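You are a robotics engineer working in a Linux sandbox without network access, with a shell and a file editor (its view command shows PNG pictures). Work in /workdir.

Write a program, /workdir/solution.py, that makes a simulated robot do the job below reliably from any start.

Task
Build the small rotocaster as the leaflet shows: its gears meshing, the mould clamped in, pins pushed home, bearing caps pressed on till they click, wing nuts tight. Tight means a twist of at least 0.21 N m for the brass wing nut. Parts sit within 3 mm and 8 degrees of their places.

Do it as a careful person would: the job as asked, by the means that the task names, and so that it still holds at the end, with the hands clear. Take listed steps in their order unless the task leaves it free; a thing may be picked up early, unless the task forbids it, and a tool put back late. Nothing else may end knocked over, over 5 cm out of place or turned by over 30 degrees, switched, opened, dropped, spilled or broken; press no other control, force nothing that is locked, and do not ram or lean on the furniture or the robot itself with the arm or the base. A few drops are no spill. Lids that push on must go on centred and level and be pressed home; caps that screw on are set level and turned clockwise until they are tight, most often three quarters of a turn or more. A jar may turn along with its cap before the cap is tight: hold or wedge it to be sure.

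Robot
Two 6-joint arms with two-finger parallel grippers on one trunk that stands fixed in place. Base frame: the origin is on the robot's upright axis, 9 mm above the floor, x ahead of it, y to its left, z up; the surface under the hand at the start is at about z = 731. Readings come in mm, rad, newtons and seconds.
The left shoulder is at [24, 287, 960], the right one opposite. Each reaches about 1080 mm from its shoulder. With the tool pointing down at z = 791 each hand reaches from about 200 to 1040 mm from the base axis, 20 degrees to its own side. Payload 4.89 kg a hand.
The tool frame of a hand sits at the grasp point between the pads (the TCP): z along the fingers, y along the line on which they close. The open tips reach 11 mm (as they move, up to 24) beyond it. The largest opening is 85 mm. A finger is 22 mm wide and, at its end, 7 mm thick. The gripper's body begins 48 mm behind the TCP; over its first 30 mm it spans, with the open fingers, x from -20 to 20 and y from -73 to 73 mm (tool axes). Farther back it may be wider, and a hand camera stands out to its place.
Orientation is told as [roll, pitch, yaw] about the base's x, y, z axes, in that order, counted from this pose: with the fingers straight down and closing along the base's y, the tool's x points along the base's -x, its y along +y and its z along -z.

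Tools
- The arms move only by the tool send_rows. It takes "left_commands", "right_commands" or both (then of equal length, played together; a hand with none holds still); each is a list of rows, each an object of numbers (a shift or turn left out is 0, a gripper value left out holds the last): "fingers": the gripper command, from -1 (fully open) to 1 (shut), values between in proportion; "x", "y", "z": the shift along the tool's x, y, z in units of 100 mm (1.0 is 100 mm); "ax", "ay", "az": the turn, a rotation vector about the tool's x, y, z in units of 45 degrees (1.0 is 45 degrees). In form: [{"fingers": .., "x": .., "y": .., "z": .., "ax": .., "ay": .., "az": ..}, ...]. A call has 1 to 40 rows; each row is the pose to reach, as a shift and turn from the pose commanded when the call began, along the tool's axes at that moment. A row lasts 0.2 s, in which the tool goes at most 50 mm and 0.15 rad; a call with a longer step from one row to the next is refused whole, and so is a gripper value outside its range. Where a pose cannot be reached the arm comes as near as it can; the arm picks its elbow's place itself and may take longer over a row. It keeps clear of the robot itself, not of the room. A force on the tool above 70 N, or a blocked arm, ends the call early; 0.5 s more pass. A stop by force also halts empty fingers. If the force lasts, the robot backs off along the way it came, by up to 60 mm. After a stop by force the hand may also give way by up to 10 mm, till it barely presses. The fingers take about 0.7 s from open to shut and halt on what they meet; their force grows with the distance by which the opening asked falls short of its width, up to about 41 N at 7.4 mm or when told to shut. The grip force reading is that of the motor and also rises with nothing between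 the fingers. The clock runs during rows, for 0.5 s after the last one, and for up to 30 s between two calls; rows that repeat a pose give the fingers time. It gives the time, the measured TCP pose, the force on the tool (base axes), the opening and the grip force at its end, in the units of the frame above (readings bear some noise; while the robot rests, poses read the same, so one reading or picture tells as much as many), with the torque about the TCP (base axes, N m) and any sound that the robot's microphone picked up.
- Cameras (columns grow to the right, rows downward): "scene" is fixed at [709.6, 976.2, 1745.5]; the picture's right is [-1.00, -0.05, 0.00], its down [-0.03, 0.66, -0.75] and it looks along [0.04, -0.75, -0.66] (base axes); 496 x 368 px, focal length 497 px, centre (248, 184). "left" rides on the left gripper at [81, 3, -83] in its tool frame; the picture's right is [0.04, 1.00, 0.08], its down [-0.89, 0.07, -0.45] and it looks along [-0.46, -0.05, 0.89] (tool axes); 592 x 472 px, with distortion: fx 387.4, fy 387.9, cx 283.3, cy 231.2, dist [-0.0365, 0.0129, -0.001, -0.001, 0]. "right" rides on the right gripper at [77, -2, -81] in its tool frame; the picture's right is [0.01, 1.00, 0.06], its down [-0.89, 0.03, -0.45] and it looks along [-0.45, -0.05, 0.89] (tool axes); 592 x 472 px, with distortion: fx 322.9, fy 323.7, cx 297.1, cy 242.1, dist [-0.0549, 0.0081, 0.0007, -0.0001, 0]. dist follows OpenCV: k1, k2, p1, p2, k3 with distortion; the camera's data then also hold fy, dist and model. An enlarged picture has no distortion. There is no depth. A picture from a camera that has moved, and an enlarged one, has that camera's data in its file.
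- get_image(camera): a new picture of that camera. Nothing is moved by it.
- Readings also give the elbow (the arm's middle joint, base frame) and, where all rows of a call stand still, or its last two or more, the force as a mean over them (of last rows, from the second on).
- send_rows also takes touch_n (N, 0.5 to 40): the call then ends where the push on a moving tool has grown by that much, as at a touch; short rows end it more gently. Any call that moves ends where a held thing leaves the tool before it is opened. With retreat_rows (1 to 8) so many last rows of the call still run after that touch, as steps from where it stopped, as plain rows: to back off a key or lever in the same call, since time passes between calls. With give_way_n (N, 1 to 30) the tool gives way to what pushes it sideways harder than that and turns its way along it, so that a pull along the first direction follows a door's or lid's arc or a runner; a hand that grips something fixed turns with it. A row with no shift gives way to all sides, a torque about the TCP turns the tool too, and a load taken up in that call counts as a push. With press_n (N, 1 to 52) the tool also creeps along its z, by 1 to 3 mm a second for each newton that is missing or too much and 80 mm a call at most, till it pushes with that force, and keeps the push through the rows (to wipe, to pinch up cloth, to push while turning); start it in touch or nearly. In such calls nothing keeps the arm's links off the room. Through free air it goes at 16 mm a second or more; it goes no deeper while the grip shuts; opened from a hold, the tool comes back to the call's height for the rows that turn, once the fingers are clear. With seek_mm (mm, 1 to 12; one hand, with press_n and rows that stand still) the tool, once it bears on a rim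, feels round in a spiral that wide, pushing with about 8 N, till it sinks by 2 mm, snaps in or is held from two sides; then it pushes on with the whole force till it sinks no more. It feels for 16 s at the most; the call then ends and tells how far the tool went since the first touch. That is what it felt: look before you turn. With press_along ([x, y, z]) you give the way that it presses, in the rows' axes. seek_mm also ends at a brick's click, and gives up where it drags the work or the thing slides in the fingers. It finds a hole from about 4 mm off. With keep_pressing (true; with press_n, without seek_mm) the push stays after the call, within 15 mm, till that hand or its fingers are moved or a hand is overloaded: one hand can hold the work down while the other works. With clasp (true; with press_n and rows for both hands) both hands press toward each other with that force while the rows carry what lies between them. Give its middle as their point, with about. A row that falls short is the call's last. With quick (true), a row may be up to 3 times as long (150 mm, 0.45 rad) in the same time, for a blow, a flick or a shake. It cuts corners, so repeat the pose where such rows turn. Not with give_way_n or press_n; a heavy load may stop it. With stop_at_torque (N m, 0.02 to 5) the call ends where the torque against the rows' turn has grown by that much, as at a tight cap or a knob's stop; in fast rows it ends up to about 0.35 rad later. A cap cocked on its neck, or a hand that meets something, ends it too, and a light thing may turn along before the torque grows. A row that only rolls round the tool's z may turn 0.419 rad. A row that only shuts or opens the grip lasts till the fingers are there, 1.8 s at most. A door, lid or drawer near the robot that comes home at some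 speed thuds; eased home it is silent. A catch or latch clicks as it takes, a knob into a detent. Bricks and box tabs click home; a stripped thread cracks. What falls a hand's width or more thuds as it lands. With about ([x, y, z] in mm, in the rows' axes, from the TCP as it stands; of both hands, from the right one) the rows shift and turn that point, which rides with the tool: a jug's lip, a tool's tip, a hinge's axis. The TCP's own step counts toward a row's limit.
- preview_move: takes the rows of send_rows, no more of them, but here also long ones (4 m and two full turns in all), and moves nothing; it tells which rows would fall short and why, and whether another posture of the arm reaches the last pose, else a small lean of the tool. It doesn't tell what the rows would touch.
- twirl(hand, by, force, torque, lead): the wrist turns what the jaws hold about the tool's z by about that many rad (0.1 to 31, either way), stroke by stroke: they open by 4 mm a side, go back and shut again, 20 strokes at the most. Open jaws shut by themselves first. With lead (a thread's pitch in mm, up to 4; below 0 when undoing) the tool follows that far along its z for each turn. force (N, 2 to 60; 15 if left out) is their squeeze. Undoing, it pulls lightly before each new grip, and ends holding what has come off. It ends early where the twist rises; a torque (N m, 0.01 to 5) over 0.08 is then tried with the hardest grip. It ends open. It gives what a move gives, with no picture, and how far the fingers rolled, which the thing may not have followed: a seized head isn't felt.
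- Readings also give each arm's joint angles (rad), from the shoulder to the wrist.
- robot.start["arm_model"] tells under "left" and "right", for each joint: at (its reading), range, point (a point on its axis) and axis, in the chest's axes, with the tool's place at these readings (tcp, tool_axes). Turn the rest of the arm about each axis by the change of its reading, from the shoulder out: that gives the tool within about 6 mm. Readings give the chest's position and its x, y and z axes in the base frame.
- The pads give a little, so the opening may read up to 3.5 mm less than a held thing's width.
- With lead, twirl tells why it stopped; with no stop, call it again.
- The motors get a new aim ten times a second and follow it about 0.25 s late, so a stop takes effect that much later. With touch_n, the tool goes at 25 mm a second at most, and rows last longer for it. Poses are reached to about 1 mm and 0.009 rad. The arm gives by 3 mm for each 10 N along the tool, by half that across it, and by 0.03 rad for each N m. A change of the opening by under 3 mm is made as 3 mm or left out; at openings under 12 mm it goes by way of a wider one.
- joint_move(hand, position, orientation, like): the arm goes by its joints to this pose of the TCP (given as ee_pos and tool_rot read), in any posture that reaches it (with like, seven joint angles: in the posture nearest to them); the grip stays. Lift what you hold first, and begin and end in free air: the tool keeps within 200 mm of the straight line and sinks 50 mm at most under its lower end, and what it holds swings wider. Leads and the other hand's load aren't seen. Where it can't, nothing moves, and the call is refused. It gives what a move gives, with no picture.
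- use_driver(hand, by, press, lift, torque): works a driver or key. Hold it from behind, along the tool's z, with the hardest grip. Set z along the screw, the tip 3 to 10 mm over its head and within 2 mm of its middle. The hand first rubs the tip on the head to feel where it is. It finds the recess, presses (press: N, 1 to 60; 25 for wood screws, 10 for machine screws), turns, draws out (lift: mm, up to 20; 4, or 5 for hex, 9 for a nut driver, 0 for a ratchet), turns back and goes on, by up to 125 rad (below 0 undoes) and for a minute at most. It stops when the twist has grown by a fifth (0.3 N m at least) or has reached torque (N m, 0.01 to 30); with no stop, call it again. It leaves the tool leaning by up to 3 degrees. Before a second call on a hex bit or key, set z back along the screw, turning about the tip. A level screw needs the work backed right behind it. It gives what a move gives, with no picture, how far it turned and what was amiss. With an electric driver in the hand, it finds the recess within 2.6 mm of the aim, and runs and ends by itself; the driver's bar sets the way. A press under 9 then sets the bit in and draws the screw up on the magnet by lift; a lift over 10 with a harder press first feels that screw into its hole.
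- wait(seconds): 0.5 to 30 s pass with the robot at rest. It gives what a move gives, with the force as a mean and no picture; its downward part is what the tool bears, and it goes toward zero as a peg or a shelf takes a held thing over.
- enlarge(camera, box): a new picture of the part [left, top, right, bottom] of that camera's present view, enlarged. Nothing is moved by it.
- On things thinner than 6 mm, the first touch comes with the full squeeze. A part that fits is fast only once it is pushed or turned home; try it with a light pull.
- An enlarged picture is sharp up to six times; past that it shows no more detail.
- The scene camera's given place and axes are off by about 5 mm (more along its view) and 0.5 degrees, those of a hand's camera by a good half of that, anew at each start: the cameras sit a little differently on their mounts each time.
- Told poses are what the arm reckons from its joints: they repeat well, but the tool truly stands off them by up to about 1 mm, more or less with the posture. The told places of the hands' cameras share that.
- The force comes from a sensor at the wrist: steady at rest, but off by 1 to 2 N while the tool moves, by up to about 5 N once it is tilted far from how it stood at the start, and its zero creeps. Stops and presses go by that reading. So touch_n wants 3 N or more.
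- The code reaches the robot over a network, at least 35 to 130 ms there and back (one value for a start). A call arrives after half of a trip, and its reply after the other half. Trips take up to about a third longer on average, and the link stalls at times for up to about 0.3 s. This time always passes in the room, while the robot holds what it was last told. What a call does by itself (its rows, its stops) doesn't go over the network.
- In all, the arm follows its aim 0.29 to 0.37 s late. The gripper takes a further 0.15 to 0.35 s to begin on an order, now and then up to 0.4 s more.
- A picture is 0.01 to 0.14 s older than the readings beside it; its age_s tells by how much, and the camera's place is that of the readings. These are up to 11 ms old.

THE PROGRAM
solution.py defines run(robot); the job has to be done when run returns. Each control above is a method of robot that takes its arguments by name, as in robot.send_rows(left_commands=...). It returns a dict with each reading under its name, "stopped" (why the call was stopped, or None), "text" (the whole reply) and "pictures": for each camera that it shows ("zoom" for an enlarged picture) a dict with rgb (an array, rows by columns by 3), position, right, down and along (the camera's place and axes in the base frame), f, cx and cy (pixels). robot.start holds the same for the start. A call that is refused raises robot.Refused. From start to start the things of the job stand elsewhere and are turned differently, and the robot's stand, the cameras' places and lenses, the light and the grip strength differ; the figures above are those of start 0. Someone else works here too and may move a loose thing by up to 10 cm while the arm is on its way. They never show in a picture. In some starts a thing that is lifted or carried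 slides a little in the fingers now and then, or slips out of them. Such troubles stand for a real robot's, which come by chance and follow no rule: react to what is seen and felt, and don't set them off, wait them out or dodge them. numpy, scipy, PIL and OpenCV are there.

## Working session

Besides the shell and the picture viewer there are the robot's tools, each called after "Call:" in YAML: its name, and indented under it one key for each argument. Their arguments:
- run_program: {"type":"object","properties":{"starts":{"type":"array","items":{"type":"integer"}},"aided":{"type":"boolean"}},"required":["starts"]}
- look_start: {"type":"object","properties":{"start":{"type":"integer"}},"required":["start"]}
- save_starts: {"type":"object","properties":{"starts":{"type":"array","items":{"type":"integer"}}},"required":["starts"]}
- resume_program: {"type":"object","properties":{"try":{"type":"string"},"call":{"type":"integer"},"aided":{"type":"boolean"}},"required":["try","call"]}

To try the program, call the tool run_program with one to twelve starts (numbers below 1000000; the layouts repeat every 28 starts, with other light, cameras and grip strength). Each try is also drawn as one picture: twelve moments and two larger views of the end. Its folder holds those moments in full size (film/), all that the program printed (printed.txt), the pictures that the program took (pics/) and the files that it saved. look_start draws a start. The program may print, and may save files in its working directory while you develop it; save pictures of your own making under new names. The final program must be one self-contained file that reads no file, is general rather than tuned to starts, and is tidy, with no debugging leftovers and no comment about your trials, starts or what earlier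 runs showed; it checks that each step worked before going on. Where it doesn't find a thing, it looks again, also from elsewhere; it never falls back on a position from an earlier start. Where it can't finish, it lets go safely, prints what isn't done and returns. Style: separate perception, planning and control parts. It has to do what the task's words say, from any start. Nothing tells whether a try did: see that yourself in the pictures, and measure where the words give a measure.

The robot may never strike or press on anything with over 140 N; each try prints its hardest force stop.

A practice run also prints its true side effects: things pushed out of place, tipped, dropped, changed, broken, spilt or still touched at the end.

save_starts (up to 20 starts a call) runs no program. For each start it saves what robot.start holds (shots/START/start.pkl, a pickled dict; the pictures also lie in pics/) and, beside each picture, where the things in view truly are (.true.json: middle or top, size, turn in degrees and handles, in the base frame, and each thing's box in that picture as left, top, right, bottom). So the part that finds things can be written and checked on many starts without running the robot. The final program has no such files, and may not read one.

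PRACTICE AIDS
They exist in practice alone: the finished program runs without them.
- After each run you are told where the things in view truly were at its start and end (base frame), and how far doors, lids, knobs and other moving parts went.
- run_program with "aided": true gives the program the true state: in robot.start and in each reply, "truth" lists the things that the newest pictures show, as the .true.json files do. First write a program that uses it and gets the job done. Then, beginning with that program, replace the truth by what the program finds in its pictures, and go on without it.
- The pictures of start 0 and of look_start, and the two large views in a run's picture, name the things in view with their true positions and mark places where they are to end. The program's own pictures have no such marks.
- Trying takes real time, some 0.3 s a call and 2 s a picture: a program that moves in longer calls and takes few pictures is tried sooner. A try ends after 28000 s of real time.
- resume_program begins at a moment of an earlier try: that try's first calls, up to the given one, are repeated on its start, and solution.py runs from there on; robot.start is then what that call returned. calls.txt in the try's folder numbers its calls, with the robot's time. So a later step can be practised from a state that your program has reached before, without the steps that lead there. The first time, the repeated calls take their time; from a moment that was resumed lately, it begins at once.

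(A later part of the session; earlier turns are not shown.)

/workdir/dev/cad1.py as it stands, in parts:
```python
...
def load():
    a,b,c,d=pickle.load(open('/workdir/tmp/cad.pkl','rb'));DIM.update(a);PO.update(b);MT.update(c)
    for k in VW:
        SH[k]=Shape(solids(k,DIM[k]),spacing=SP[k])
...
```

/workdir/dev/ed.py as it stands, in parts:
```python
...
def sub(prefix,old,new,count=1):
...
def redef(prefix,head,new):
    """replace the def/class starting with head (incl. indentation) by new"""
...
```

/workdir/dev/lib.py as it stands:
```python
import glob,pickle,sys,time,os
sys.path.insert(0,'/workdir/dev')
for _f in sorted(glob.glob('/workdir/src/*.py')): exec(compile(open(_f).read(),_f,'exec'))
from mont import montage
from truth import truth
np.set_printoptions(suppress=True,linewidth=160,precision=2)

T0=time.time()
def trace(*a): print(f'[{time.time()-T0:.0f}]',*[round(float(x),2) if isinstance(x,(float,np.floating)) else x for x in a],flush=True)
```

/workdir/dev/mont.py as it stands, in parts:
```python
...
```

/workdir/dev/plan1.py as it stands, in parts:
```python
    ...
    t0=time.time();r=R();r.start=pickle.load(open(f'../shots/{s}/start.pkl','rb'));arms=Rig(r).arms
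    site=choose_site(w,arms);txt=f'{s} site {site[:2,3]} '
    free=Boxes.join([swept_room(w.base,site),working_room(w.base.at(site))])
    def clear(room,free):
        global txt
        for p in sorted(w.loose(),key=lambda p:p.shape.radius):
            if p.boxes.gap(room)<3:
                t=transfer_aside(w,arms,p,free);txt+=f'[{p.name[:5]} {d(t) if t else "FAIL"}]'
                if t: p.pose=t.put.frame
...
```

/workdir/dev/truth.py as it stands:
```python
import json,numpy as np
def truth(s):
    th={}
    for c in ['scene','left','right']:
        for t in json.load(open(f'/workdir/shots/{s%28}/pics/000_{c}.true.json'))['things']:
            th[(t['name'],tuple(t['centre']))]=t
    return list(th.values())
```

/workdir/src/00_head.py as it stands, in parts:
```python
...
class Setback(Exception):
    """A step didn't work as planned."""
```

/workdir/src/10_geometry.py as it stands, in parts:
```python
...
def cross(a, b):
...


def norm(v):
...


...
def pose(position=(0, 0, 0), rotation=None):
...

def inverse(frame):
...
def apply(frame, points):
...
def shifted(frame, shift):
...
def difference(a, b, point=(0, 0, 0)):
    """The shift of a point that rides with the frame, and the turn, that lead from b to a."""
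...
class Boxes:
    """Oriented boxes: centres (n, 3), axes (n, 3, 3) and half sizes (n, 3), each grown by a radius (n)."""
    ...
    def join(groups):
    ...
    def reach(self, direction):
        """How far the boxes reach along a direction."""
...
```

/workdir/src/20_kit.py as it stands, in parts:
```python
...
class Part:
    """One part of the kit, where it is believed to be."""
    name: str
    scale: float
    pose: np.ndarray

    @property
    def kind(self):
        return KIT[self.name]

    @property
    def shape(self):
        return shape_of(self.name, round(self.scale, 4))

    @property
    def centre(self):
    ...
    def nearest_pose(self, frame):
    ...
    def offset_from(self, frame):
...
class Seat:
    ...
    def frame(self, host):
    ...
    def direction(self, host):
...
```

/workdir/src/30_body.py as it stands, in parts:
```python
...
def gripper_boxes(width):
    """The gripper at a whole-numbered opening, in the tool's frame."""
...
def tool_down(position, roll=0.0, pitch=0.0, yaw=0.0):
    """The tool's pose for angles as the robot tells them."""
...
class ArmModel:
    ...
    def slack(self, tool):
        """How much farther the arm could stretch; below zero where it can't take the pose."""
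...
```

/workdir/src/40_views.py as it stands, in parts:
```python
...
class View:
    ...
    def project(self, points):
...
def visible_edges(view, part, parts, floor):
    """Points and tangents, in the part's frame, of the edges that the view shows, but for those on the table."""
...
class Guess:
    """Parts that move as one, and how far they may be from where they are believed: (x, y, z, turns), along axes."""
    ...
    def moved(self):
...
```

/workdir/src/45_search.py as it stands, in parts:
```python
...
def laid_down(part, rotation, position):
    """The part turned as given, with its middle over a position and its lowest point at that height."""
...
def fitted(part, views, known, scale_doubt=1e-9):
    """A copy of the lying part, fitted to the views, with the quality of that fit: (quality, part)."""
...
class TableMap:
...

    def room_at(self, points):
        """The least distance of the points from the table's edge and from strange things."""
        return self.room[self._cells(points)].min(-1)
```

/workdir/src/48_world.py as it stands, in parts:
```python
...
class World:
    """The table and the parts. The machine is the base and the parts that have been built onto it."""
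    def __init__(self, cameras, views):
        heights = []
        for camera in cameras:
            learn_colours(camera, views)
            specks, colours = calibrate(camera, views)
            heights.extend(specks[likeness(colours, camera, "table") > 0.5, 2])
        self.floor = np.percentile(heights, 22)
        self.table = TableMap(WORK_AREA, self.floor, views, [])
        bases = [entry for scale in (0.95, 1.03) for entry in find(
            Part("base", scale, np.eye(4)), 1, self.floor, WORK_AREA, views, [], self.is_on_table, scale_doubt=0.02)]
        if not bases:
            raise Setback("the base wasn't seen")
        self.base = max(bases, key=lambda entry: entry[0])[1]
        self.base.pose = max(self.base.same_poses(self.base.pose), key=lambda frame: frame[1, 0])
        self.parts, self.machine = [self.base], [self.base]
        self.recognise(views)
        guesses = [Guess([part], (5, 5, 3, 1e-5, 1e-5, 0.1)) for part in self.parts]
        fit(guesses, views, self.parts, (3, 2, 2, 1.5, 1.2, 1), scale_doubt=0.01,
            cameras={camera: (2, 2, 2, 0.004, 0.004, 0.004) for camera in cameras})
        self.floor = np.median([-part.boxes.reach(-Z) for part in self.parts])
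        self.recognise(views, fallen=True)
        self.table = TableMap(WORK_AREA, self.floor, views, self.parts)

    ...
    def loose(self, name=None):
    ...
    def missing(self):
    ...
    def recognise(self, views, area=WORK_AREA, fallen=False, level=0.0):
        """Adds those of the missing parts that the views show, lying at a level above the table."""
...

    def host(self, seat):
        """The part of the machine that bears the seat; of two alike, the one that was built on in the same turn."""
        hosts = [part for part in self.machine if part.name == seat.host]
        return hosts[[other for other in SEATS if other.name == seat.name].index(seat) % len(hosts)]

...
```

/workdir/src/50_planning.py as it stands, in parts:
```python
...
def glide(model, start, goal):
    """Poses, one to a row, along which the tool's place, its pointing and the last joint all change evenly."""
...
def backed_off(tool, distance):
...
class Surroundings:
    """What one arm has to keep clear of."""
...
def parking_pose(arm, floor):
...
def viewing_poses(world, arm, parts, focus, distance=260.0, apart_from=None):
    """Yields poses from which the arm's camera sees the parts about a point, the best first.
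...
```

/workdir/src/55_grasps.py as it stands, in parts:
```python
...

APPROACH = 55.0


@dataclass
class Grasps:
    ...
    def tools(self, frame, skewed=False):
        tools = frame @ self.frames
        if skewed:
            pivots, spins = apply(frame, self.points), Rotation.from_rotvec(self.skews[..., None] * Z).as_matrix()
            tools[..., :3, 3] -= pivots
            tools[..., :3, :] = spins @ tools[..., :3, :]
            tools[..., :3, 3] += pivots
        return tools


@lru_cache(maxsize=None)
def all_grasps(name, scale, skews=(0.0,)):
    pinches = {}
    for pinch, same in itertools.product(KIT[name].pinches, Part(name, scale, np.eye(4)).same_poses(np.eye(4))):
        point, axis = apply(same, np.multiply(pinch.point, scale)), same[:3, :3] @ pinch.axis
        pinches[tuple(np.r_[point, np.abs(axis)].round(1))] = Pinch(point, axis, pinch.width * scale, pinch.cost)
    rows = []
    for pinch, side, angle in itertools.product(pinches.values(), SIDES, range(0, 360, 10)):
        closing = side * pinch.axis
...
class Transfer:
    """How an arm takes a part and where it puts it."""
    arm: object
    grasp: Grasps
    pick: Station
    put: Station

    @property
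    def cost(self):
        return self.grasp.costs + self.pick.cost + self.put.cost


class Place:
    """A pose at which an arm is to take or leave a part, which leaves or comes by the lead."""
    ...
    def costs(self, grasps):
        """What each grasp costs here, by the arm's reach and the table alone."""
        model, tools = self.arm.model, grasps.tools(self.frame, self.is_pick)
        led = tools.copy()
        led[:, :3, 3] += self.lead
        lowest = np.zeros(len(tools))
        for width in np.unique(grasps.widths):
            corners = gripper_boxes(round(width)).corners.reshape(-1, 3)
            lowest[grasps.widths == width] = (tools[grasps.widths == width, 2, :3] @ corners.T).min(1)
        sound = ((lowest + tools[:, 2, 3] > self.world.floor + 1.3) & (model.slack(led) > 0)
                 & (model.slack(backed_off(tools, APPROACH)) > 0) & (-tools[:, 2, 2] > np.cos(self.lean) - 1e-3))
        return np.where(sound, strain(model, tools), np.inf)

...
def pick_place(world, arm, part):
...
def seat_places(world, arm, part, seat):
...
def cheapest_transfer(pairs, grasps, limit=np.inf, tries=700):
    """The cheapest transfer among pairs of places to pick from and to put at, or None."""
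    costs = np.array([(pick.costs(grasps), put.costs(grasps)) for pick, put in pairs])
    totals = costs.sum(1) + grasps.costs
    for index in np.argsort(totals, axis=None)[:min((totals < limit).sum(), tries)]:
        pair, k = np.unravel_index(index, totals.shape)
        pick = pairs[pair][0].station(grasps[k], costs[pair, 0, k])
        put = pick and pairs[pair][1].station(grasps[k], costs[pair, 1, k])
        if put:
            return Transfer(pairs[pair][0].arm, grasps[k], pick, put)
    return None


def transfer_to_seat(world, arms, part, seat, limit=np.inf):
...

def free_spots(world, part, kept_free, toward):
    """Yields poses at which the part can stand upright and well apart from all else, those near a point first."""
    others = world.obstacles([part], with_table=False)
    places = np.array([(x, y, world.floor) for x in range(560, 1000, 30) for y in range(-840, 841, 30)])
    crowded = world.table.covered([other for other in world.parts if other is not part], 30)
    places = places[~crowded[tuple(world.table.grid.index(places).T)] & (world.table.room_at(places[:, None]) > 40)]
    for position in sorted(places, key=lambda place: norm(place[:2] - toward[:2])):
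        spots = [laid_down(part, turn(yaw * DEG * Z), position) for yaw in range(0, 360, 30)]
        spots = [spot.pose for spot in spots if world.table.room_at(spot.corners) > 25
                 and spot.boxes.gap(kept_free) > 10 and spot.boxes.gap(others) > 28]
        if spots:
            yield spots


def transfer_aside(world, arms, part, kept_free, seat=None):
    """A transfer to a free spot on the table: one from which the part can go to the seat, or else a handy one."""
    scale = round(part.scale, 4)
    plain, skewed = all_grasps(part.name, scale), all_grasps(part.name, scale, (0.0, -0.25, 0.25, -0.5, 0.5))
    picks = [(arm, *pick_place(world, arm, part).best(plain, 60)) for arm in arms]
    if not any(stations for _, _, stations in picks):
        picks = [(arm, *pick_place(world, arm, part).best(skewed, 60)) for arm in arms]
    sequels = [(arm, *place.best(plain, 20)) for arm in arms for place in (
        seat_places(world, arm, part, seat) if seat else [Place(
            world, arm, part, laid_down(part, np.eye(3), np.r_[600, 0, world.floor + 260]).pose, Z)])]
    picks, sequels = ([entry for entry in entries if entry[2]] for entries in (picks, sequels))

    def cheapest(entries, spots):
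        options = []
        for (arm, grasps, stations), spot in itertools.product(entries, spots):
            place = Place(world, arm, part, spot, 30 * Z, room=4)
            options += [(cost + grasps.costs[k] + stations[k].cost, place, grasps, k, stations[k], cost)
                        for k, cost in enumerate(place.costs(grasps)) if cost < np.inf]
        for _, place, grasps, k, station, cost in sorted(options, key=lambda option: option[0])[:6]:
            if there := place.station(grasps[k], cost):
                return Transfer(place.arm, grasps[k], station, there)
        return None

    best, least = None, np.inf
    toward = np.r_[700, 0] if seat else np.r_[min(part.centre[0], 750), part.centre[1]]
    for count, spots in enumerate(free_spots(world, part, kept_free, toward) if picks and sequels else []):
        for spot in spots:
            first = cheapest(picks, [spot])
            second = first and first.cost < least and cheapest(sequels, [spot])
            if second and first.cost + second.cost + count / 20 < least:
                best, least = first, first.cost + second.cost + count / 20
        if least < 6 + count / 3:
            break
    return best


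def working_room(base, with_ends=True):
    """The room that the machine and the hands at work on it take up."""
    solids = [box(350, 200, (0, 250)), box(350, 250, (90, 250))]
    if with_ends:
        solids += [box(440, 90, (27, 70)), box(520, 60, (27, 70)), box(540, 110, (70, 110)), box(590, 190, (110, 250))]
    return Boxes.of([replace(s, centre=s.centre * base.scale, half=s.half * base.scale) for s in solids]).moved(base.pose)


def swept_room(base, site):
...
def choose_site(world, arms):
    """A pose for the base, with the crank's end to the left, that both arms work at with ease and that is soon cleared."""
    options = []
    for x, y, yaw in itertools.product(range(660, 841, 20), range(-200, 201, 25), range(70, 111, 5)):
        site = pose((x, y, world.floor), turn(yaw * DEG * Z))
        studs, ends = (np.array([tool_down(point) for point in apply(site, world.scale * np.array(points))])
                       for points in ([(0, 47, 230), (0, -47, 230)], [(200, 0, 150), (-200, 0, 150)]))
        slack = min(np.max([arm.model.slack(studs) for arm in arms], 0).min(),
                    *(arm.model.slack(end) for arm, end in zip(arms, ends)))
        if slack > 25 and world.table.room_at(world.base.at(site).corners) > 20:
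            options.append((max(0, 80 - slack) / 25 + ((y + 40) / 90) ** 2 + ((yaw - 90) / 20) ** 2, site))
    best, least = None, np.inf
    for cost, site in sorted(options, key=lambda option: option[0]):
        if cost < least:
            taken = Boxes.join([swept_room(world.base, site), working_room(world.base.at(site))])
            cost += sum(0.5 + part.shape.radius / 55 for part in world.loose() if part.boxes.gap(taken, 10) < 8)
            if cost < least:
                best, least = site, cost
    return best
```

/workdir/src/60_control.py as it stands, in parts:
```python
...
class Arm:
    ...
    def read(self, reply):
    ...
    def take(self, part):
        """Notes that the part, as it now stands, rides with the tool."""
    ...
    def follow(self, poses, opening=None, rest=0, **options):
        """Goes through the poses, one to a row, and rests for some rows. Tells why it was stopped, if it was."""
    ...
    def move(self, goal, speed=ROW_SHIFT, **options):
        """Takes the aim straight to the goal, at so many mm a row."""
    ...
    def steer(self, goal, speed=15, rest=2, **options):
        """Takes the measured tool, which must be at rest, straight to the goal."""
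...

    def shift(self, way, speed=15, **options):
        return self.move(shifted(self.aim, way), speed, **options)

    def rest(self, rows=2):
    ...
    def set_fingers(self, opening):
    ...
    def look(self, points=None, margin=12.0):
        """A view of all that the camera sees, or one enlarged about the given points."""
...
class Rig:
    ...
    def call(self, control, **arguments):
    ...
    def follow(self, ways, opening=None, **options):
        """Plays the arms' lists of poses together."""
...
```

View /workdir/tmp/leafall.png

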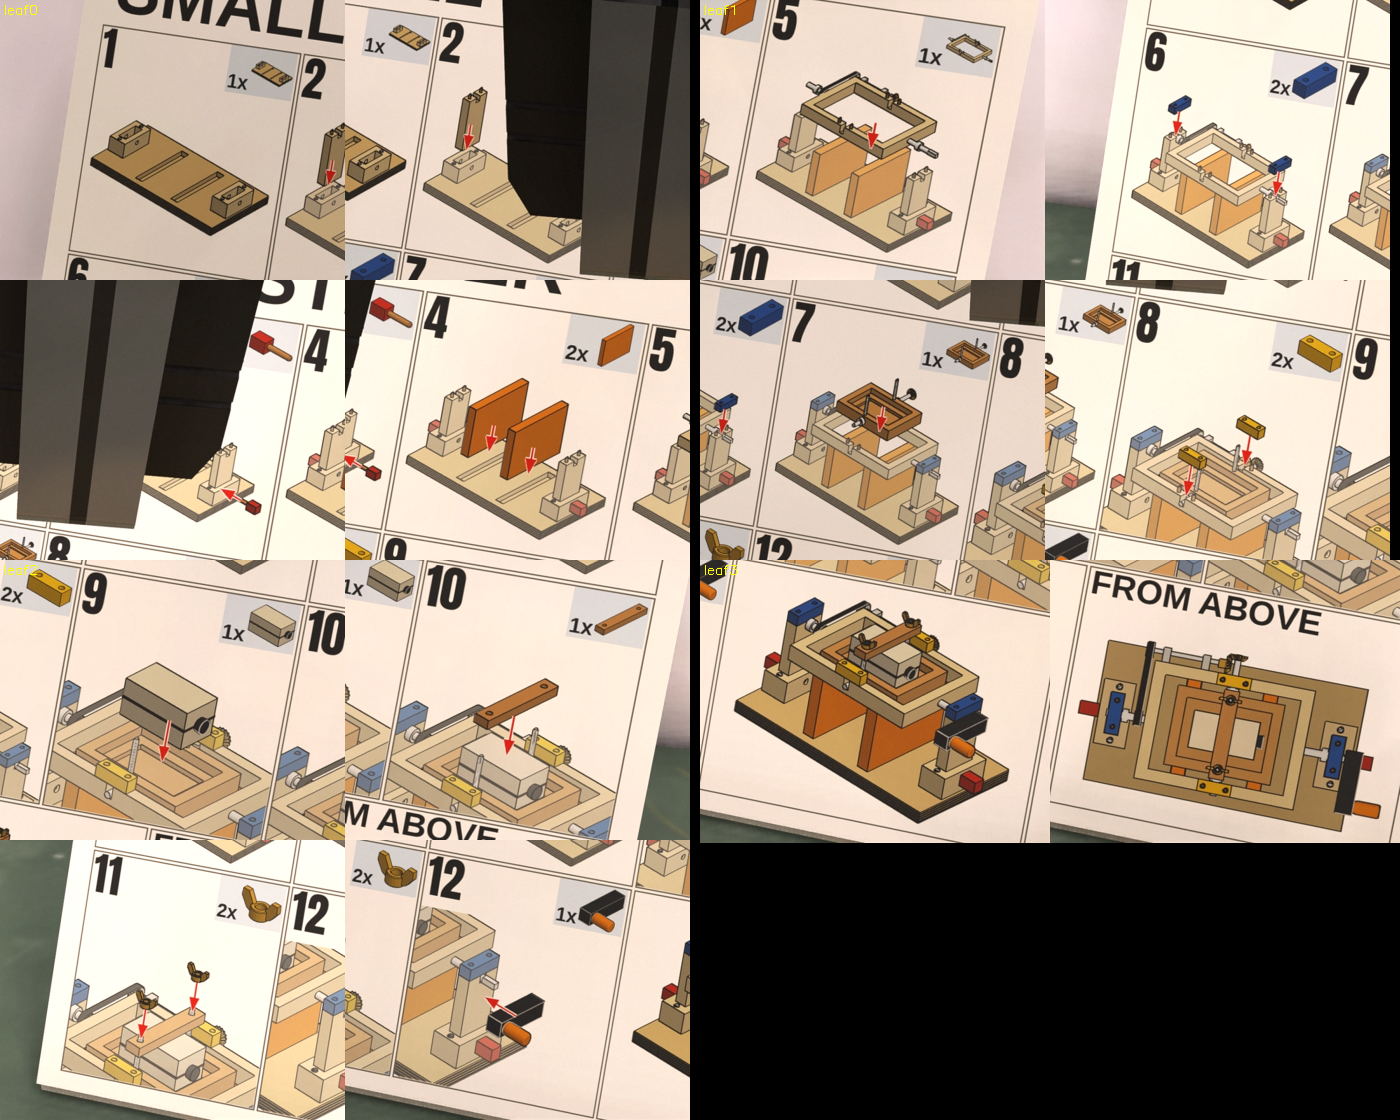

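```bash
cd /workdir; head -8 runs/010_start0/calls.txt | cut -c1-150; cat > /tmp/e.py <<'EOF'
import sys; sys.path.insert(0,'/workdir/dev')
from ed import *
sub('55','''            tools[..., :3, 3] += pivots
        return tools
''','''            tools[..., :3, 3] += pivots
        return tools

    def lowest(self, frame):
        """The height of the gripper's lowest point for each grasp on a part at the frame."""
        tools = self.tools(frame)
        heights = tools[:, 2, 3].copy()
        for width in np.unique(self.widths):
            corners = gripper_boxes(round(width)).corners.reshape(-1, 3)
            heights[self.widths == width] += (tools[self.widths == width, 2, :3] @ corners.T).min(1)
        return heights
''')
sub('55','''        lowest = np.zeros(len(tools))
        for width in np.unique(grasps.widths):
            corners = gripper_boxes(round(width)).corners.reshape(-1, 3)
            lowest[grasps.widths == width] = (tools[grasps.widths == width, 2, :3] @ corners.T).min(1)
        sound = ((lowest + tools[:, 2, 3] > self.world.floor + 1.3) & (model.slack(led) > 0)
''','''        sound = ((grasps.lowest(self.frame) > self.world.floor + TIP_ROOM) & (model.slack(led) > 0)
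''')
sub('55','APPROACH = 55.0\n','APPROACH = 55.0\nTIP_ROOM = 1.3\n')
redef('55','def transfer_aside(','''
def transfer_aside(world, arms, part, kept_free, seat=None):
    """A transfer to a free spot on the table: one from which the part can go to the seat, or else a handy one."""
    def standing(skews):
        grasps = all_grasps(part.name, round(part.scale, 4), skews)
        return grasps[grasps.lowest(laid_down(part, np.eye(3), np.zeros(3)).pose) > TIP_ROOM]

    def choices(places, grasps, most):
        return [entry for place in places if (entry := (place.arm, *place.best(grasps, most)))[2]]

    def cheapest(entries, spot):
        options = []
        for arm, grasps, stations in entries:
            place = Place(world, arm, part, spot, 30 * Z, room=4)
            options += [(cost + grasps.costs[k] + stations[k].cost, place, grasps[k], stations[k], cost)
                        for k, cost in enumerate(place.costs(grasps)) if cost < np.inf]
        for _, place, grasp, station, cost in sorted(options, key=lambda option: option[0])[:6]:
            if there := place.station(grasp, cost):
                return Transfer(place.arm, part, grasp, station, there)
        return None

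    plain, starts = standing((0.0,)), [pick_place(world, arm, part) for arm in arms]
    picks = choices(starts, plain, 60) or choices(starts, standing((-0.25, 0.25, -0.5, 0.5)), 60)
    sequels = seat and choices([place for arm in arms for place in seat_places(world, arm, part, seat)], plain, 20)
    best, least = None, np.inf
    toward = np.r_[700, 0] if seat else np.r_[min(part.centre[0], 750), part.centre[1]]
    for count, spots in enumerate(free_spots(world, part, kept_free, toward) if picks else []):
        for spot in spots:
            first = cheapest(picks, spot)
            second = first and first.cost < least and (cheapest(sequels, spot) if seat else first.put)
            if second and first.cost + second.cost + count / 20 < least:
                best, least = first, first.cost + second.cost + count / 20
        if least < 4 + count / 3:
            break
    return best
''')
sub('55','''    arm: object
    grasp: Grasps''','''    arm: object
    part: Part
    grasp: Grasps''')
sub('55','Transfer(pairs[pair][0].arm, grasps[k], pick, put)','Transfer(pairs[pair][0].arm, pairs[pair][0].part, grasps[k], pick, put)')
redef('55','def working_room(','''
def working_room(base, with_hands=True):
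    """The room that the machine takes up, with that of the hands at work on its ends."""
    solids = [box(356, 206, (0, 250)), box(356, 256, (90, 250))]
    if with_hands:
        solids += [box(440, 90, (26, 70)), box(520, 60, (26, 70)), box(540, 110, (70, 110)), box(590, 190, (110, 250))]
    boxes = Boxes.of(solids)
    return replace(boxes, centres=boxes.centres * base.scale, halves=boxes.halves * base.scale).moved(base.pose)
''')
sub('55','''cost += sum(0.5 + part.shape.radius / 55 for part in world.loose() if part.boxes.gap(taken, 10) < 8)''','''cost += sum(0.6 + (part.shape.radius / 70) ** 2 for part in world.loose() if part.boxes.gap(taken, 2) < 1)''')
sub('/workdir/dev/plan1.py','p.boxes.gap(room)<3','p.boxes.gap(room)<0')
sub('/workdir/dev/plan1.py',"txt=f'{s} site {site[:2,3]} '","txt=f'{s} {w.base.pose[:2,3].round()} site {site[:2,3]} {np.arctan2(site[1,0],site[0,0])/DEG:.0f} '")
EOF
python3 /tmp/e.py; cd dev; export OMP_NUM_THREADS=1 OPENBLAS_NUM_THREADS=1; (python3 plan1.py 0 1 2 3 4 5 6 9 11 12 > /tmp/a.txt 2>&1 & python3 plan1.py 13 14 16 19 20 22 23 25 27 > /tmp/b.txt 2>&1; wait); cat /tmp/a.txt /tmp/b.txt
```

```text
1 2.9 s send_rows
2 3.0 s enlarge
3 3.1 s enlarge
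4 5.4 s send_rows
5 5.4 s enlarge
6 5.5 s enlarge
7 8.0 s send_rows
8 8.1 s enlarge
0 [ 904. -142.] site [ 740. -100.] 85 [wing  r1.6/0][short l0.9/0][short r0.9/0][long  r1.3/0][pin r0.9/0][pin l0.9/0] drag r0.0/0  r r l r r <rest r9.1/30s> r l l r r r l r r <wing nut FAIL> l l 4
1 [858.   5.] site [740.  25.] 100 [long  r0.9/0][long  l0.9/0][pin l1.8/10][clamp r2.4/20] drag r0.0/0  r r l r r r l l l l r l r r l 3
2 [882.  75.] site [720.  25.] 95 [wing  r1.5/0][wing  l1.6/0][short r2.8/20][long  r1.7/10][pin l0.9/0][pin l1.0/0][clamp r1.3/0] drag l0.0/0  r r l <pin l1.9/10> r r <rest r8.3/30s> r l l r r l r r r l r l 4
3 [892. -45.] site [760.   0.] 85 [short l0.9/0][long  r2.3/10][long  l0.9/0][pin r1.0/0][pin l1.0/0][clamp r1.3/0] drag r0.0/0  r r l r r r l l r r l l r r l <wing nut r2.1/10> r l 3
4 [ 879. -182.] site [ 780. -150.] 95 [long  l0.9/0][long  r0.9/0][pin l1.0/0] drag r0.0/0  r r r <pin l1.8/10> pi:r3.6/20 r r l l r r r l r r l 3
5 [872. -34.] site [780. -50.] 90 [clamp l1.3/0] drag r0.1/10  r r l r r r l l r r r <short cap r10.4/30s> l r l l 3
6 [871.  27.] site [760.   0.] 70 [wing  l1.5/0][wing  r2.0/10][short r1.0/0][pin l1.4/10][clamp r1.7/10][uprig r0.1/10] drag l0.0/0  r r l <pin l3.6/30> r r <rest r5.2/30s> r l l l r r l r r r <wing nut l2.0/10> l l 5
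9 [912. 190.] site [820. 150.] 80 [short l0.9/0][long  l1.6/10][uprig r0.6/20] drag l0.0/0  l r l pi:r4.1/30 r r l l l l l l r cl:r4.3/30 l 3
11 [899. 140.] site [740.  50.] 90 [short l2.1/20][long  l0.8/0][long  r1.3/0][clamp r1.4/0][uprig r0.1/10][uprig r0.0/0] drag l0.0/0  r r l <pin l4.5/40> r r <rest r5.3/30s> r l l r r l r r r l l l 6
12 [901. -46.] site [700. -50.] 85 [wing  r2.0/10][short r0.9/0][long  r1.0/0][long  l0.8/0][pin l0.5/0][pin l1.0/0][clamp r2.4/20] drag r0.0/0  r r l <pin l1.3/0> r r r l l r r r l r r r l l 4
13 [869. -34.] site [780. -75.] 85 [short r0.9/0][short r0.8/0][long  r1.1/0] drag r0.0/0  r r l <pin l1.1/0> r r r l r r r r r r r l 3
14 [890. -37.] site [740. -50.] 95 [wing  l1.5/0][long  l2.8/10][long  l2.2/10][pin l1.1/10][pin l0.6/0][clamp r1.3/0][uprig r0.0/0] drag l0.0/0  r r l <pin l1.4/10> r r <rest r5.0/20s> r l l l r l r r r l l l 4
16 [ 960. -136.] site [780. -75.] 90 [long  l0.9/0][long  r0.8/0][pin l1.0/0][clamp r1.7/10][uprig r0.5/20] drag r0.5/20  r r l r r r l l r r r r r r <wing nut l2.1/10> r l l 4
19 [924. 161.] site [760. -50.] 80 [short l0.8/0][clamp r1.2/0][rest r0.2/0][inner FAIL] drag l0.0/0 [inner l1.2/0] r r l <pin l0.9/0> r r r l l r l l l <mould r7.4/40s> l r <crank l5.9/10s> l 5
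20 [943. -77.] site [ 760. -100.] 95 [wing  r2.0/10][wing  r1.8/0][long  r2.2/10][pin l1.0/0][pin l0.9/0][clamp r1.3/0][uprig r0.1/0] drag r0.1/10  r r l <pin l1.9/10> r r r l l r r l r r r r r l 3
22 [835. -17.] site [ 780. -100.] 85 [wing  r1.5/0][long  r1.0/0][uprig r0.0/0] drag l0.0/0  r r l <pin FAIL> r r l l r r r l r r r l l 3
23 [924. 242.] site [760. 150.] 80 [long  l0.9/0][clamp l1.2/0][inner FAIL] drag l0.1/10 [inner l2.2/20] r up:r4.3/40 l <pin l8.9/50s> r r re:l3.5/30 l l l l l l r l l 5
25 [ 851. -197.] site [ 800. -200.] 100 [wing  r1.5/0][short l1.2/0] drag r0.0/0 [uprig r0.0/0] r r r r r r r r r r r r r r <wing nut FAIL> <wing nut r6.1/10s> r l 4
27 [873.  93.] site [800.  75.] 95 [wing  l1.6/0][short r0.9/0][long  l0.9/0] drag l0.0/0  r r l <pin FAIL> r r l l r l l l r l l <wing nut FAIL> l 4
```

```bash
cd /workdir; cat > src/65_looking.py <<'EOF'
# ======================================================================================================================
# Control: going places and looking
# ======================================================================================================================

# Poses of the left tool, mirrored for the right one, from which the table is looked over: place and told angles.
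SURVEY = [
    (735, 140, 1090, 0, 10, 0), (835, 150, 1055, 0, -3, 0), (840, 400, 1055, 0, -3, 0), (840, 650, 1055, 0, -3, 0),
    (735, 650, 1090, 0, 10, 0), (735, 390, 1090, 0, 10, 0), (640, 330, 980, 0, -45, 0), (740, 330, 990, 0, 0, 95),
    (760, 330, 990, 0, 0, 160), (740, 400, 990, -15, 0, -90), (760, 260, 1000, 25, 15, 0),
]


def survey(rig):
    """Looks the table over with both hands' cameras."""
    views = []
    for stop in SURVEY:
        ways = {}
        for arm in rig.arms:
            x, y, z, *angles = np.multiply(stop, (1, arm.model.side, 1, arm.model.side * DEG, DEG, arm.model.side * DEG))
            goal = tool_down((x, y, z), *angles)
            ways[arm] = glide(arm.model, arm.aim, goal) + [goal] * 3
        if rig.follow(ways):
            raise Setback("an arm was stopped while the table was looked over")
        views += [arm.look() for arm in rig.arms]
    return views


class Scout:
    """Takes the arms from place to place, and keeps what is known of the parts up to date."""

    def __init__(self, arms, world):
        self.arms, self.world = arms, world

    def try_travel(self, arm, goal, opening=None, rest=2):
        """Takes the arm to the goal if there is a clear way, and tells whether there was."""
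        route = Surroundings(self.world, arm).route(goal, opening)
        if route and (stopped := arm.follow(route, opening, rest)):
            raise Setback(f"the {arm.hand} arm was stopped on its way: {stopped}")
        return bool(route)

    def park(self, arm):
        return self.try_travel(arm, parking_pose(arm, self.world.floor), rest=0)

    def travel(self, arm, goal, opening=None):
        if not self.try_travel(arm, goal, opening) and not (self.park(arm.other) and self.try_travel(arm, goal, opening)):
            raise Setback(f"there is no clear way for the {arm.hand} arm")

    def face(self, arm, parts, focus, **options):
        """Takes the arm's camera to where it sees the parts about a point, and tells whether it got there."""
        poses = viewing_poses(self.world, arm, parts, focus, **options)
        return any(self.try_travel(arm, tool) for tool in itertools.islice(poses, 6))

    def search_at(self, place):
        """Looks for the missing parts round a place on the table, from two sides and then from a third."""
        arm = min(self.arms, key=lambda arm: norm(arm.model.root - place))
        self.park(arm.other)
        views, area = [], (place[:2] - 260, place[:2] + 260)
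        while len(views) < 3 and self.world.missing() and self.face(
                arm, [], place, distance=330, apart_from=arm.eye if views else None):
            views.append(arm.look())
            if len(views) > 1:
                self.world.recognise(views, area, fallen=True)

    def find_missing(self):
        """Looks for the missing parts where they were last, and then all over the table."""
        world = self.world
        for place in [*world.last_places, *world.table.spread_places()]:
            if world.missing():
                self.search_at(np.r_[place[:2], world.floor])
        world.last_places.clear()
        if world.missing():
            raise Setback(f"not found: {', '.join(world.missing())}")
EOF
cat > src/70_skills.py <<'EOF'
# ======================================================================================================================
# Control: taking parts, setting them down and fitting them in
# ======================================================================================================================

HOVER = 6.0


class Handler(Scout):
    """Moves parts about on the table."""

    def grip(self, transfer):
        """Closes the fingers on the part, once a look from close by has shown that it is still there."""
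        arm, part, grasp = transfer.arm, transfer.part, transfer.grasp
        self.travel(arm, backed_off(transfer.pick.tool, APPROACH), transfer.pick.opening)
        self.world.confirm(part, [arm.look(part.corners, 20)])
        moved = difference(part.pose, transfer.pick.frame, grasp.points)
        if norm(moved[:3]) > 3 or norm(moved[3:]) > 0.1:
            raise Setback(f"the {part.name} isn't where it was")
        tool = grasp.tools(part.pose, skewed=True)
        if arm.steer(backed_off(tool, 35), rest=0) or arm.move(tool, touch_n=8):
            self.withdraw(arm)
            self.world.forget(part)
            raise Setback(f"the fingers met something on their way to the {part.name}")
        arm.settle(tool, 0.4)
        arm.set_fingers(0)
        trace("grip", part.name, arm.hand, arm.width, grasp.widths, moved)
        if not -4 < arm.width - grasp.widths < 2:
            arm.set_fingers(min(WIDEST, max(transfer.pick.opening, arm.width + 8)))
            self.withdraw(arm)
            self.world.forget(part)
            raise Setback(f"the fingers didn't close properly on the {part.name}")
        part.pose = arm.tool @ inverse(grasp.frames)
        arm.take(part)

    def pick(self, transfer):
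        self.grip(transfer)
        transfer.arm.shift(LIFT * Z, 10)
        transfer.arm.check_load()

    def withdraw(self, arm, distance=APPROACH):
        arm.move(backed_off(arm.aim, distance), rest=2)
        arm.aim = arm.tool

    def release(self, arm, opening):
        arm.held = None
        arm.set_fingers(opening)
        self.withdraw(arm)

    def move_aside(self, transfer):
        arm, part, put = transfer.arm, transfer.part, transfer.put
        self.pick(transfer)
        self.travel(arm, shifted(put.tool, LIFT * Z))
        arm.check_load()
        arm.steer(shifted(put.tool, 6 * Z), rest=0, touch_n=5) or arm.shift(-8 * Z, 1.5, touch_n=4)
        self.release(arm, put.opening)
        part.pose = put.frame
        self.world.confirm(part, [arm.look(part.corners, 20)])

    def slide(self, transfer):
        """Draws a part over the table to its new place."""
        arm, part = transfer.arm, transfer.part
        self.grip(transfer)
        stopped = arm.move(transfer.put.tool, 8, touch_n=15)
        self.release(arm, transfer.put.opening)
        self.world.confirm(part, [arm.look()])
        if stopped:
            raise Setback(f"the {part.name} met something on its way")


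class Fitter(Handler):
    """Builds parts onto the machine. While one hand brings a part, the other's camera watches from the side."""

    def views_of(self, arm, points):
        """Views from both hands, the second with a camera of its own, as the arms differ on where things are."""
        own, other = arm.look(points), arm.other.look(points)
        other.camera = replace(other.camera)
        return own, other

    def line_up(self, arm, seat):
        """Brings the held part right before its seat, and gives the tool's pose with the part home."""
        part, host = arm.held, self.world.host(seat)
        for count in range(5):
            frame = part.nearest_pose(seat.frame(host))
            views = self.views_of(arm, np.r_[part.corners, part.at(frame).corners])
            self.world.measure(part, arm.tool[:3, :3], *views, coarse=count == 0)
            arm.take(part)
            frame, way = part.nearest_pose(seat.frame(host)), seat.direction(host)
            home = frame @ inverse(arm.hold)
            off = difference(part.pose, shifted(frame, -way * (seat.depth * host.scale + HOVER)))
            trace("line up", off[:3], off[3:] / DEG)
            if count and norm(cross(off[:3], way)) + part.shape.radius * norm(off[3:]) < 0.45:
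                break
            arm.settle(shifted(home, -way * (seat.depth * host.scale + HOVER)))
        return home

    def bring(self, transfer, seat):
        arm, host = transfer.arm, self.world.host(seat)
        self.pick(transfer)
        self.travel(arm, shifted(transfer.put.tool, -seat.direction(host) * (seat.depth + 20)))
        arm.check_load()
        mouth = seat.frame(host)[:3, 3] - seat.direction(host) * seat.depth
        if not self.face(arm.other, [transfer.part, host], mouth, apart_from=arm.eye):
            raise Setback(f"the {seat.name}'s seat can't be watched")
        return self.line_up(arm, seat)

    def fit_in(self, transfer, seat):
        arm, part, host = transfer.arm, transfer.part, self.world.host(seat)
        home, way = self.bring(transfer, seat), seat.direction(host)
        zero = arm.force
        stopped = arm.steer(shifted(home, 3 * way), 2, rest=0, touch_n=8)
        trace("in", stopped, difference(arm.tool, home), arm.force - zero, arm.rig.heard[-200:])
        self.release(arm, transfer.put.opening)
        self.world.machine.append(part)
        self.world.measure(part, np.eye(3), *self.views_of(arm, part.corners), coarse=True)
        off = part.offset_from(seat.frame(host))
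        trace("seated", off[:3] @ host.pose[:3, :3], off[3:] @ host.pose[:3, :3] / DEG)
EOF
cat > src/80_job.py <<'EOF'
# ======================================================================================================================
# The job
# ======================================================================================================================

class Job:
    """Works through the leaflet."""

    def __init__(self, robot):
        self.rig = Rig(robot)
        self.arms = self.rig.arms
        self.world = self.fitter = self.site = None

    def look_over(self):
        self.world = World([arm.camera for arm in self.arms], survey(self.rig))
        self.fitter = Fitter(self.arms, self.world)

    def clear(self, room, kept_free):
        """Moves the loose parts out of the room, those with the easiest grip first."""
        while blockers := [part for part in self.world.loose() if part.boxes.gap(room, 2) < 0]:
            transfers = (transfer_aside(self.world, self.arms, part, kept_free) for part in blockers)
            if not (transfer := next(filter(None, transfers), None)):
                raise Setback(f"the {blockers[0].name} is in the way and can't be moved")
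            self.fitter.move_aside(transfer)

    def place_base(self):
        world, base = self.world, self.world.base
        if self.site is None:
            self.site = choose_site(world, self.arms)
        swept, working = swept_room(base, self.site), working_room(base.at(self.site))
        self.clear(swept, Boxes.join([swept, working]))
        self.fitter.slide(transfer_along_table(world, self.arms, base, self.site))
        self.clear(working, working)

    def build(self, seat):
        world = self.world
        for _ in range(4):
            transfers = [transfer_to_seat(world, self.arms, part, seat, 7) for part in world.loose(seat.name)]
            if any(transfers):
                return self.fitter.fit_in(min(filter(None, transfers), key=lambda transfer: transfer.cost), seat)
            transfers = [transfer_aside(world, self.arms, part, working_room(world.base), seat)
                         for part in world.loose(seat.name)]
            if not any(transfers):
                break
            self.fitter.move_aside(min(filter(None, transfers), key=lambda transfer: transfer.cost))
        raise Setback(f"there is no grip that takes the {seat.name} to its seat")

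    def persist(self, step, *arguments):
        for left in range(3, -1, -1):
            try:
                self.fitter.find_missing()
                return step(*arguments)
            except Setback as setback:
                trace("setback", setback)
                if not left or any(arm.held for arm in self.arms):
                    raise

    def work(self):
        if not self.world:
            self.look_over()
            trace("checkpoint", self)
        if self.site is None:
            self.persist(self.place_base)
            trace("checkpoint", self)
        for seat in SEATS[len(self.world.machine) - 1:]:
            self.persist(self.build, seat)
            trace("checkpoint", self)


def run(robot):
    Job(robot).work()
EOF
cat > /tmp/e.py <<'EOF'
import sys; sys.path.insert(0,'/workdir/dev')
from ed import *
sub('55','APPROACH = 55.0\n','APPROACH, LIFT = 55.0, 30.0\n')
sub('55','30 * Z','LIFT * Z',2)
sub('55','def free_spots(','''def transfer_along_table(world, arms, part, frame):
    pairs = [tuple(Place(world, arm, part, end, Z) for end in (part.pose, frame)) for arm in arms]
    return cheapest_transfer(pairs, all_grasps(part.name, round(part.scale, 4)))


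def free_spots(''')
sub('60','''    def shift(self, way,''','''    def settle(self, goal, tolerance=0.15):
        """Steers till the measured tool is at the goal."""
        for _ in range(4):
            off = difference(goal, self.tool)
            if norm(off[:3]) + 60 * norm(off[3:]) > tolerance + 0.05:
                self.steer(goal, 8)

    def shift(self, way,''')
sub('60','''    @property
    def other(self):''','''    def check_load(self):
        if self.width < 3:
            raise Setback(f"the {self.held.name} has slipped out of the fingers")

    @property
    def other(self):''')
sub('48','''        self.parts, self.machine = [self.base], [self.base]
''','''        self.parts, self.machine, self.last_places = [self.base], [self.base], []
''')
sub('48','''    def host(self, seat):''','''    def forget(self, part):
        self.parts.remove(part)
        self.last_places.append(part.centre)

    def confirm(self, part, views):
        """Fits a part that lies on the table to the views, and forgets it if they don't show it."""
        quality, seen = fitted(part, views, [other for other in self.parts if other is not part])
        trace("confirm", part.name, quality, views, [seen])
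        if quality < LEAST_QUALITY:
            self.forget(part)
            raise Setback(f"the {part.name} isn't where it was")
        part.pose = seen.pose

    def measure(self, part, axes, own, other, coarse):
        """Fits the machine, and a part that has most play along the first and last axes, to both hands' views."""
        cameras = {other.camera: (1, 1, 1, 0.002, 0.002, 0.002)}
        doubt = (3, 1, 3, 0.03, 0.1, 0.03)
        if coarse:
            guesses = [Guess([part], doubt, axes), Guess(self.machine, (3, 3, 1, 0.003, 0.003, 0.02))]
            fit(guesses, [own, other], self.parts, (6, 5, 4, 3, 2.5, 2), self.floor, cameras)
        guesses = [Guess([part], doubt, axes), *(Guess([p], (0.5, 0.5, 0.5, 0.005, 0.005, 0.005)) for p in self.machine)]
        fit(guesses, [own, other], self.parts, (2, 1.5, 1.2, 1, 0.8, 0.6), self.floor, cameras)
        trace("measure", [round(g.agreement * 100) for g in guesses if g.sought], [own, other], [part, *self.machine])

    def host(self, seat):''')
sub('45','''    def room_at(self, points):''','''    def spread_places(self):
        """Places that, looked at in turn, show all of the table that is within reach."""
        places = [np.array([x, y]) for x in (700.0, 950.0) for y in range(-750, 751, 250)]
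        return sorted(filter(self.holds, places), key=lambda place: abs(place[1]))

    def room_at(self, points):''')
EOF
python3 /tmp/e.py
cat > dev/lib.py <<'EOF'
import glob,pickle,sys,time,os,json
sys.path.insert(0,'/workdir/dev')
for _f in sorted(glob.glob('/workdir/src/*.py')): exec(compile(open(_f).read(),_f,'exec'))
from mont import montage
from truth import truth
np.set_printoptions(suppress=True,linewidth=160,precision=2)
cv2.setNumThreads(1)
T0=time.time()
class Counted:
    """robot wrapper that counts calls"""
    n=0;t=0;pics=0;stop=99;live=False
    def __init__(s,r): s.r=r;s.start=r.start;s.Refused=r.Refused;Counted.live=True
    def __getattr__(s,k):
        if k.startswith('_'): raise AttributeError(k)
        def f(**a):
            o=getattr(s.r,k)(**a);Counted.n+=1;Counted.t=o.get('t',Counted.t);return o
        return f
    def __reduce__(s): return (int,())
class Halt(BaseException): pass
def overlay(v,parts):
    im=v.rgb[...,::-1].copy()
    for p in parts:
        P,_=visible_edges(v,p,parts,min(-q.boxes.reach(-Z) for q in parts))
        for u in v.project(apply(p.pose,P)): cv2.circle(im,tuple((u*16).astype(int).tolist()),12,(255,0,255),-1,cv2.LINE_AA,4)
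    return im
def trace(*a):
    a=list(a)
    if a[0]=='found' and not Counted.live: return
    if a[0]=='checkpoint':
        j=a[1];k=len(j.world.machine)-(j.site is None);pickle.dump((j,Counted.n),open(f'ck{k}.pkl','wb'));print(f'== ck{k} call {Counted.n} t {Counted.t:.0f} real {time.time()-T0:.0f}',flush=True)
        if k>=Counted.stop: raise Halt
        return
    for i,x in enumerate(a):
        if isinstance(x,list) and x and isinstance(x[0],View):
            if Counted.live:
                n=f'v{Counted.n:04d}';cv2.imwrite(n+'.jpg',np.hstack([cv2.resize(overlay(v,a[i+1]),(640,510),interpolation=cv2.INTER_AREA) for v in x]));a[i:]=[n]
            else: a[i:]=[]
            break
    print(f'[{Counted.n}]',*[round(float(x),2) if isinstance(x,(float,np.floating)) else x for x in a],flush=True)
def dev_job(robot,resume=None):
    robot=Counted(robot)
    if not resume: return Job(robot)
    job,Counted.n=pickle.load(open(resume,'rb'));job.rig.robot=robot;return job
def dev_run(robot,resume=None,stop=99):
    Counted.stop=stop
    try: dev_job(robot,resume).work()
    except Halt: pass
EOF
cat > dev/sol.sh <<'EOF'
#!/bin/bash
# usage: sol.sh [stop] [runs/NNN_startX/ckK.pkl]
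R=None; [ -n "$2" ] && R="'/workdir/$2'"
cat > /workdir/solution.py <<E
import sys
sys.path.insert(0,'/workdir/dev')
import lib
def run(robot): lib.dev_run(robot,$R,${1:-99})
E
EOF
chmod +x dev/sol.sh; cp solution.py dev/survey_sol.py; dev/sol.sh 3
```

```text
(no output)
```

Call:
run_program:
  starts: [5]

```text
start 5: the program ran to its end; ended at 237 s after 169 calls; force stops 0; side effects: none; picture: runs/011_start5/film.png
truly, at the start (base frame, mm): caster base middle [873.0, -34.0, 774.0], turned -92.0 degrees; caster upright middle [926.0, -463.0, 808.0], turned 12.0 degrees; locking pin middle [641.0, 154.0, 757.0], turned -86.0 degrees; loading rest middle [848.0, -373.0, 800.0], turned -9.0 degrees; caster upright middle [951.0, -257.0, 808.0], turned -165.0 degrees; locking pin middle [644.0, -5.0, 757.0], turned -82.0 degrees; loading rest middle [898.0, -307.0, 800.0], turned 14.0 degrees; outer frame middle [844.0, 240.0, 765.0], turned 7.0 degrees; inner frame middle [700.0, -340.0, 782.0], turned 164.0 degrees; trial mould middle [758.0, -543.0, 770.0], turned -67.0 degrees; clamp bar middle [741.0, 23.0, 754.0], turned -12.0 degrees; caster crank middle [832.0, 408.0, 759.0], turned 71.0 degrees; long bearing cap middle [659.0, -111.0, 756.0], turned 167.0 degrees; long bearing cap middle [690.0, 376.0, 756.0], turned 122.0 degrees; short bearing cap middle [834.0, -252.0, 756.0], turned -116.0 degrees; short bearing cap middle [999.0, 1.0, 756.0], turned -100.0 degrees
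truly, at the end (base frame, mm): caster base middle [782.0, -49.0, 774.0], turned -90.0 degrees; caster upright middle [782.0, -187.0, 827.0], turned 89.0 degrees; locking pin middle [641.0, 154.0, 757.0], turned -86.0 degrees; loading rest middle [848.0, -373.0, 800.0], turned -9.0 degrees; caster upright middle [784.0, 88.0, 827.0], turned -90.0 degrees; locking pin middle [644.0, -5.0, 757.0], turned -82.0 degrees; loading rest middle [898.0, -307.0, 800.0], turned 14.0 degrees; outer frame middle [844.0, 240.0, 765.0], turned 7.0 degrees; inner frame middle [700.0, -340.0, 782.0], turned 164.0 degrees; trial mould middle [758.0, -543.0, 770.0], turned -67.0 degrees; clamp bar middle [920.0, 390.0, 754.0], turned 120.0 degrees; caster crank middle [832.0, 408.0, 759.0], turned 71.0 degrees; long bearing cap middle [659.0, -111.0, 756.0], turned 167.0 degrees; long bearing cap middle [690.0, 376.0, 756.0], turned 122.0 degrees; short bearing cap middle [834.0, -252.0, 756.0], turned -116.0 degrees; short bearing cap middle [999.0, 1.0, 756.0], turned -100.0 degrees
 [997.83   0.83 755.98]
[33] found pin 0.74 [640.46 154.51 756.94]
[33] found pin 0.73 [643.8   -4.65 756.94]
[33] found wing nut 0.68 [677.51 114.81 755.53]
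[33] found wing nut 0.68 [901.48 447.4  755.52]
== ck0 call 33 t 36 real 43
[35] confirm clamp bar 0.96 v0035
[39] grip clamp bar left 18.7 18.95 [ 0.39 -0.64 -0.   -0.    0.    0.  ]
[46] confirm clamp bar 0.94 v0046
[48] confirm wing nut 0.79 v0048
[55] grip wing nut left 12.9 13.08 [-0.23 -0.18 -0.    0.    0.    0.  ]
[62] confirm wing nut 0.75 v0062
[64] confirm base 0.88 v0064
[71] grip base right 39.8 39.8 [-0.03 -0.23 -0.01  0.   -0.   -0.  ]
[75] confirm base 0.91 v0075
== ck1 call 75 t 125 real 88
[77] confirm upright 0.75 v0077
[84] grip upright right 53.0 53.07 [ 0.29  0.07  0.    0.   -0.   -0.02]
[89] measure [82, 95] v0089
[89] line up [ 1.18  0.7  15.39] [-0.05  0.03  0.04]
[95] measure [87, 95] v0095
[95] line up [-0.85  0.79  0.4 ] [ 0.01  0.1  -0.1 ]
[101] measure [83, 94] v0101
[101] line up [-0.5  -0.4  -0.68] [-0.03  0.1  -0.06]
[107] measure [84, 94] v0107
[107] line up [0.51 0.31 0.76] [-0.18 -0.4  -0.09]
[113] measure [85, 95] v0113
[113] line up [-0.37  0.26 -0.04] [-0.08  0.11 -0.1 ]
[118] in None [-0.11 -0.38  0.2   0.   -0.    0.  ] [-0.18  0.05  6.38] lbow: [390.0, -267.8, 1181.0]
right joints allow a turn about the tool's z of: [4.189, -1.92]
chest position: [-0.2, -0.1, 959.9]
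chest axes: [[1.0, 0.0, 0.0001], [0.0, 1.0, 0.0], [-0.0001, 0.0, 1.0]]
[122] measure [83, 93, 83] v0122
[122] seated [ 0.13 -0.33 -0.02] [0.12 0.06 0.72]
== ck2 call 122 t 180 real 124
[124] confirm upright 0.82 v0124
[131] grip upright right 53.0 53.07 [ 0.32 -0.17 -0.    0.   -0.   -0.  ]
[136] measure [83, 94, 88] v0136
[136] line up [ 0.99  0.68 17.15] [ 0.45 -0.1   0.38]
[142] measure [86, 90, 73] v0142
[142] line up [ 0.65  0.68 -0.1 ] [ 0.29 -0.16  0.15]
[148] measure [86, 92, 72] v0148
[148] line up [-0.21  0.83  0.01] [ 0.2  -0.08  0.03]
[154] measure [85, 91, 68] v0154
[154] line up [ 0.61  0.66 -0.61] [ 0.15 -0.13 -0.  ]
[160] measure [87, 92, 83] v0160
[160] line up [-0.21  1.22 -0.19] [0.35 0.36 0.16]
[165] in None [ 0.28 -0.38 -0.06  0.   -0.    0.  ] [-0.95 -0.38  6.57] bow: [340.0, -391.9, 1278.9]
right joints allow a turn about the tool's z of: [4.538, -1.571]
chest position: [-0.2, -0.1, 959.9]
chest axes: [[1.0, 0.0, 0.0002], [0.0, 1.0, 0.0], [-0.0002, 0.0, 1.0]]
[169] measure [82, 93, 82] v0169
[169] seated [ 0.76 -0.2  -0.36] [ 0.01 -0.18  0.61]
== ck3 call 169 t 237 real 166
```

```bash
cd /workdir; sed -i "s/if a\[0\]=='found' and not Counted.live: return/if a[0]=='found' and (not Counted.live or Counted.n<=33): return/" dev/lib.py; cat > solution.py <<'EOF'
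import sys
sys.path.insert(0,'/workdir/dev')
from lib import *
def run(robot):
    rig=Rig(robot);a=rig.arms[1]
    G=tool_down((780,-100,930));a.follow(glide(a.model,a.aim,G),rest=3)
    def p(t): d=difference(a.tool,G);print(t,(a.aim[:3,3]-G[:3,3]),d[:3],d[3:]*1000)
    p('arr')
    for k in range(3): a.rest(2);p('rest')
    for k in range(2): rig.call('wait',seconds=1);p('wait')
    for ax in (X,Y):
        for k in range(5): a.shift(ax*0.2);p('+')
        for k in range(5): a.shift(-ax*0.2);p('-')
    for k in range(5): a.shift(-Z*2);p('z')
    print(rig.heard)
EOF
```

```text
(no output)
```

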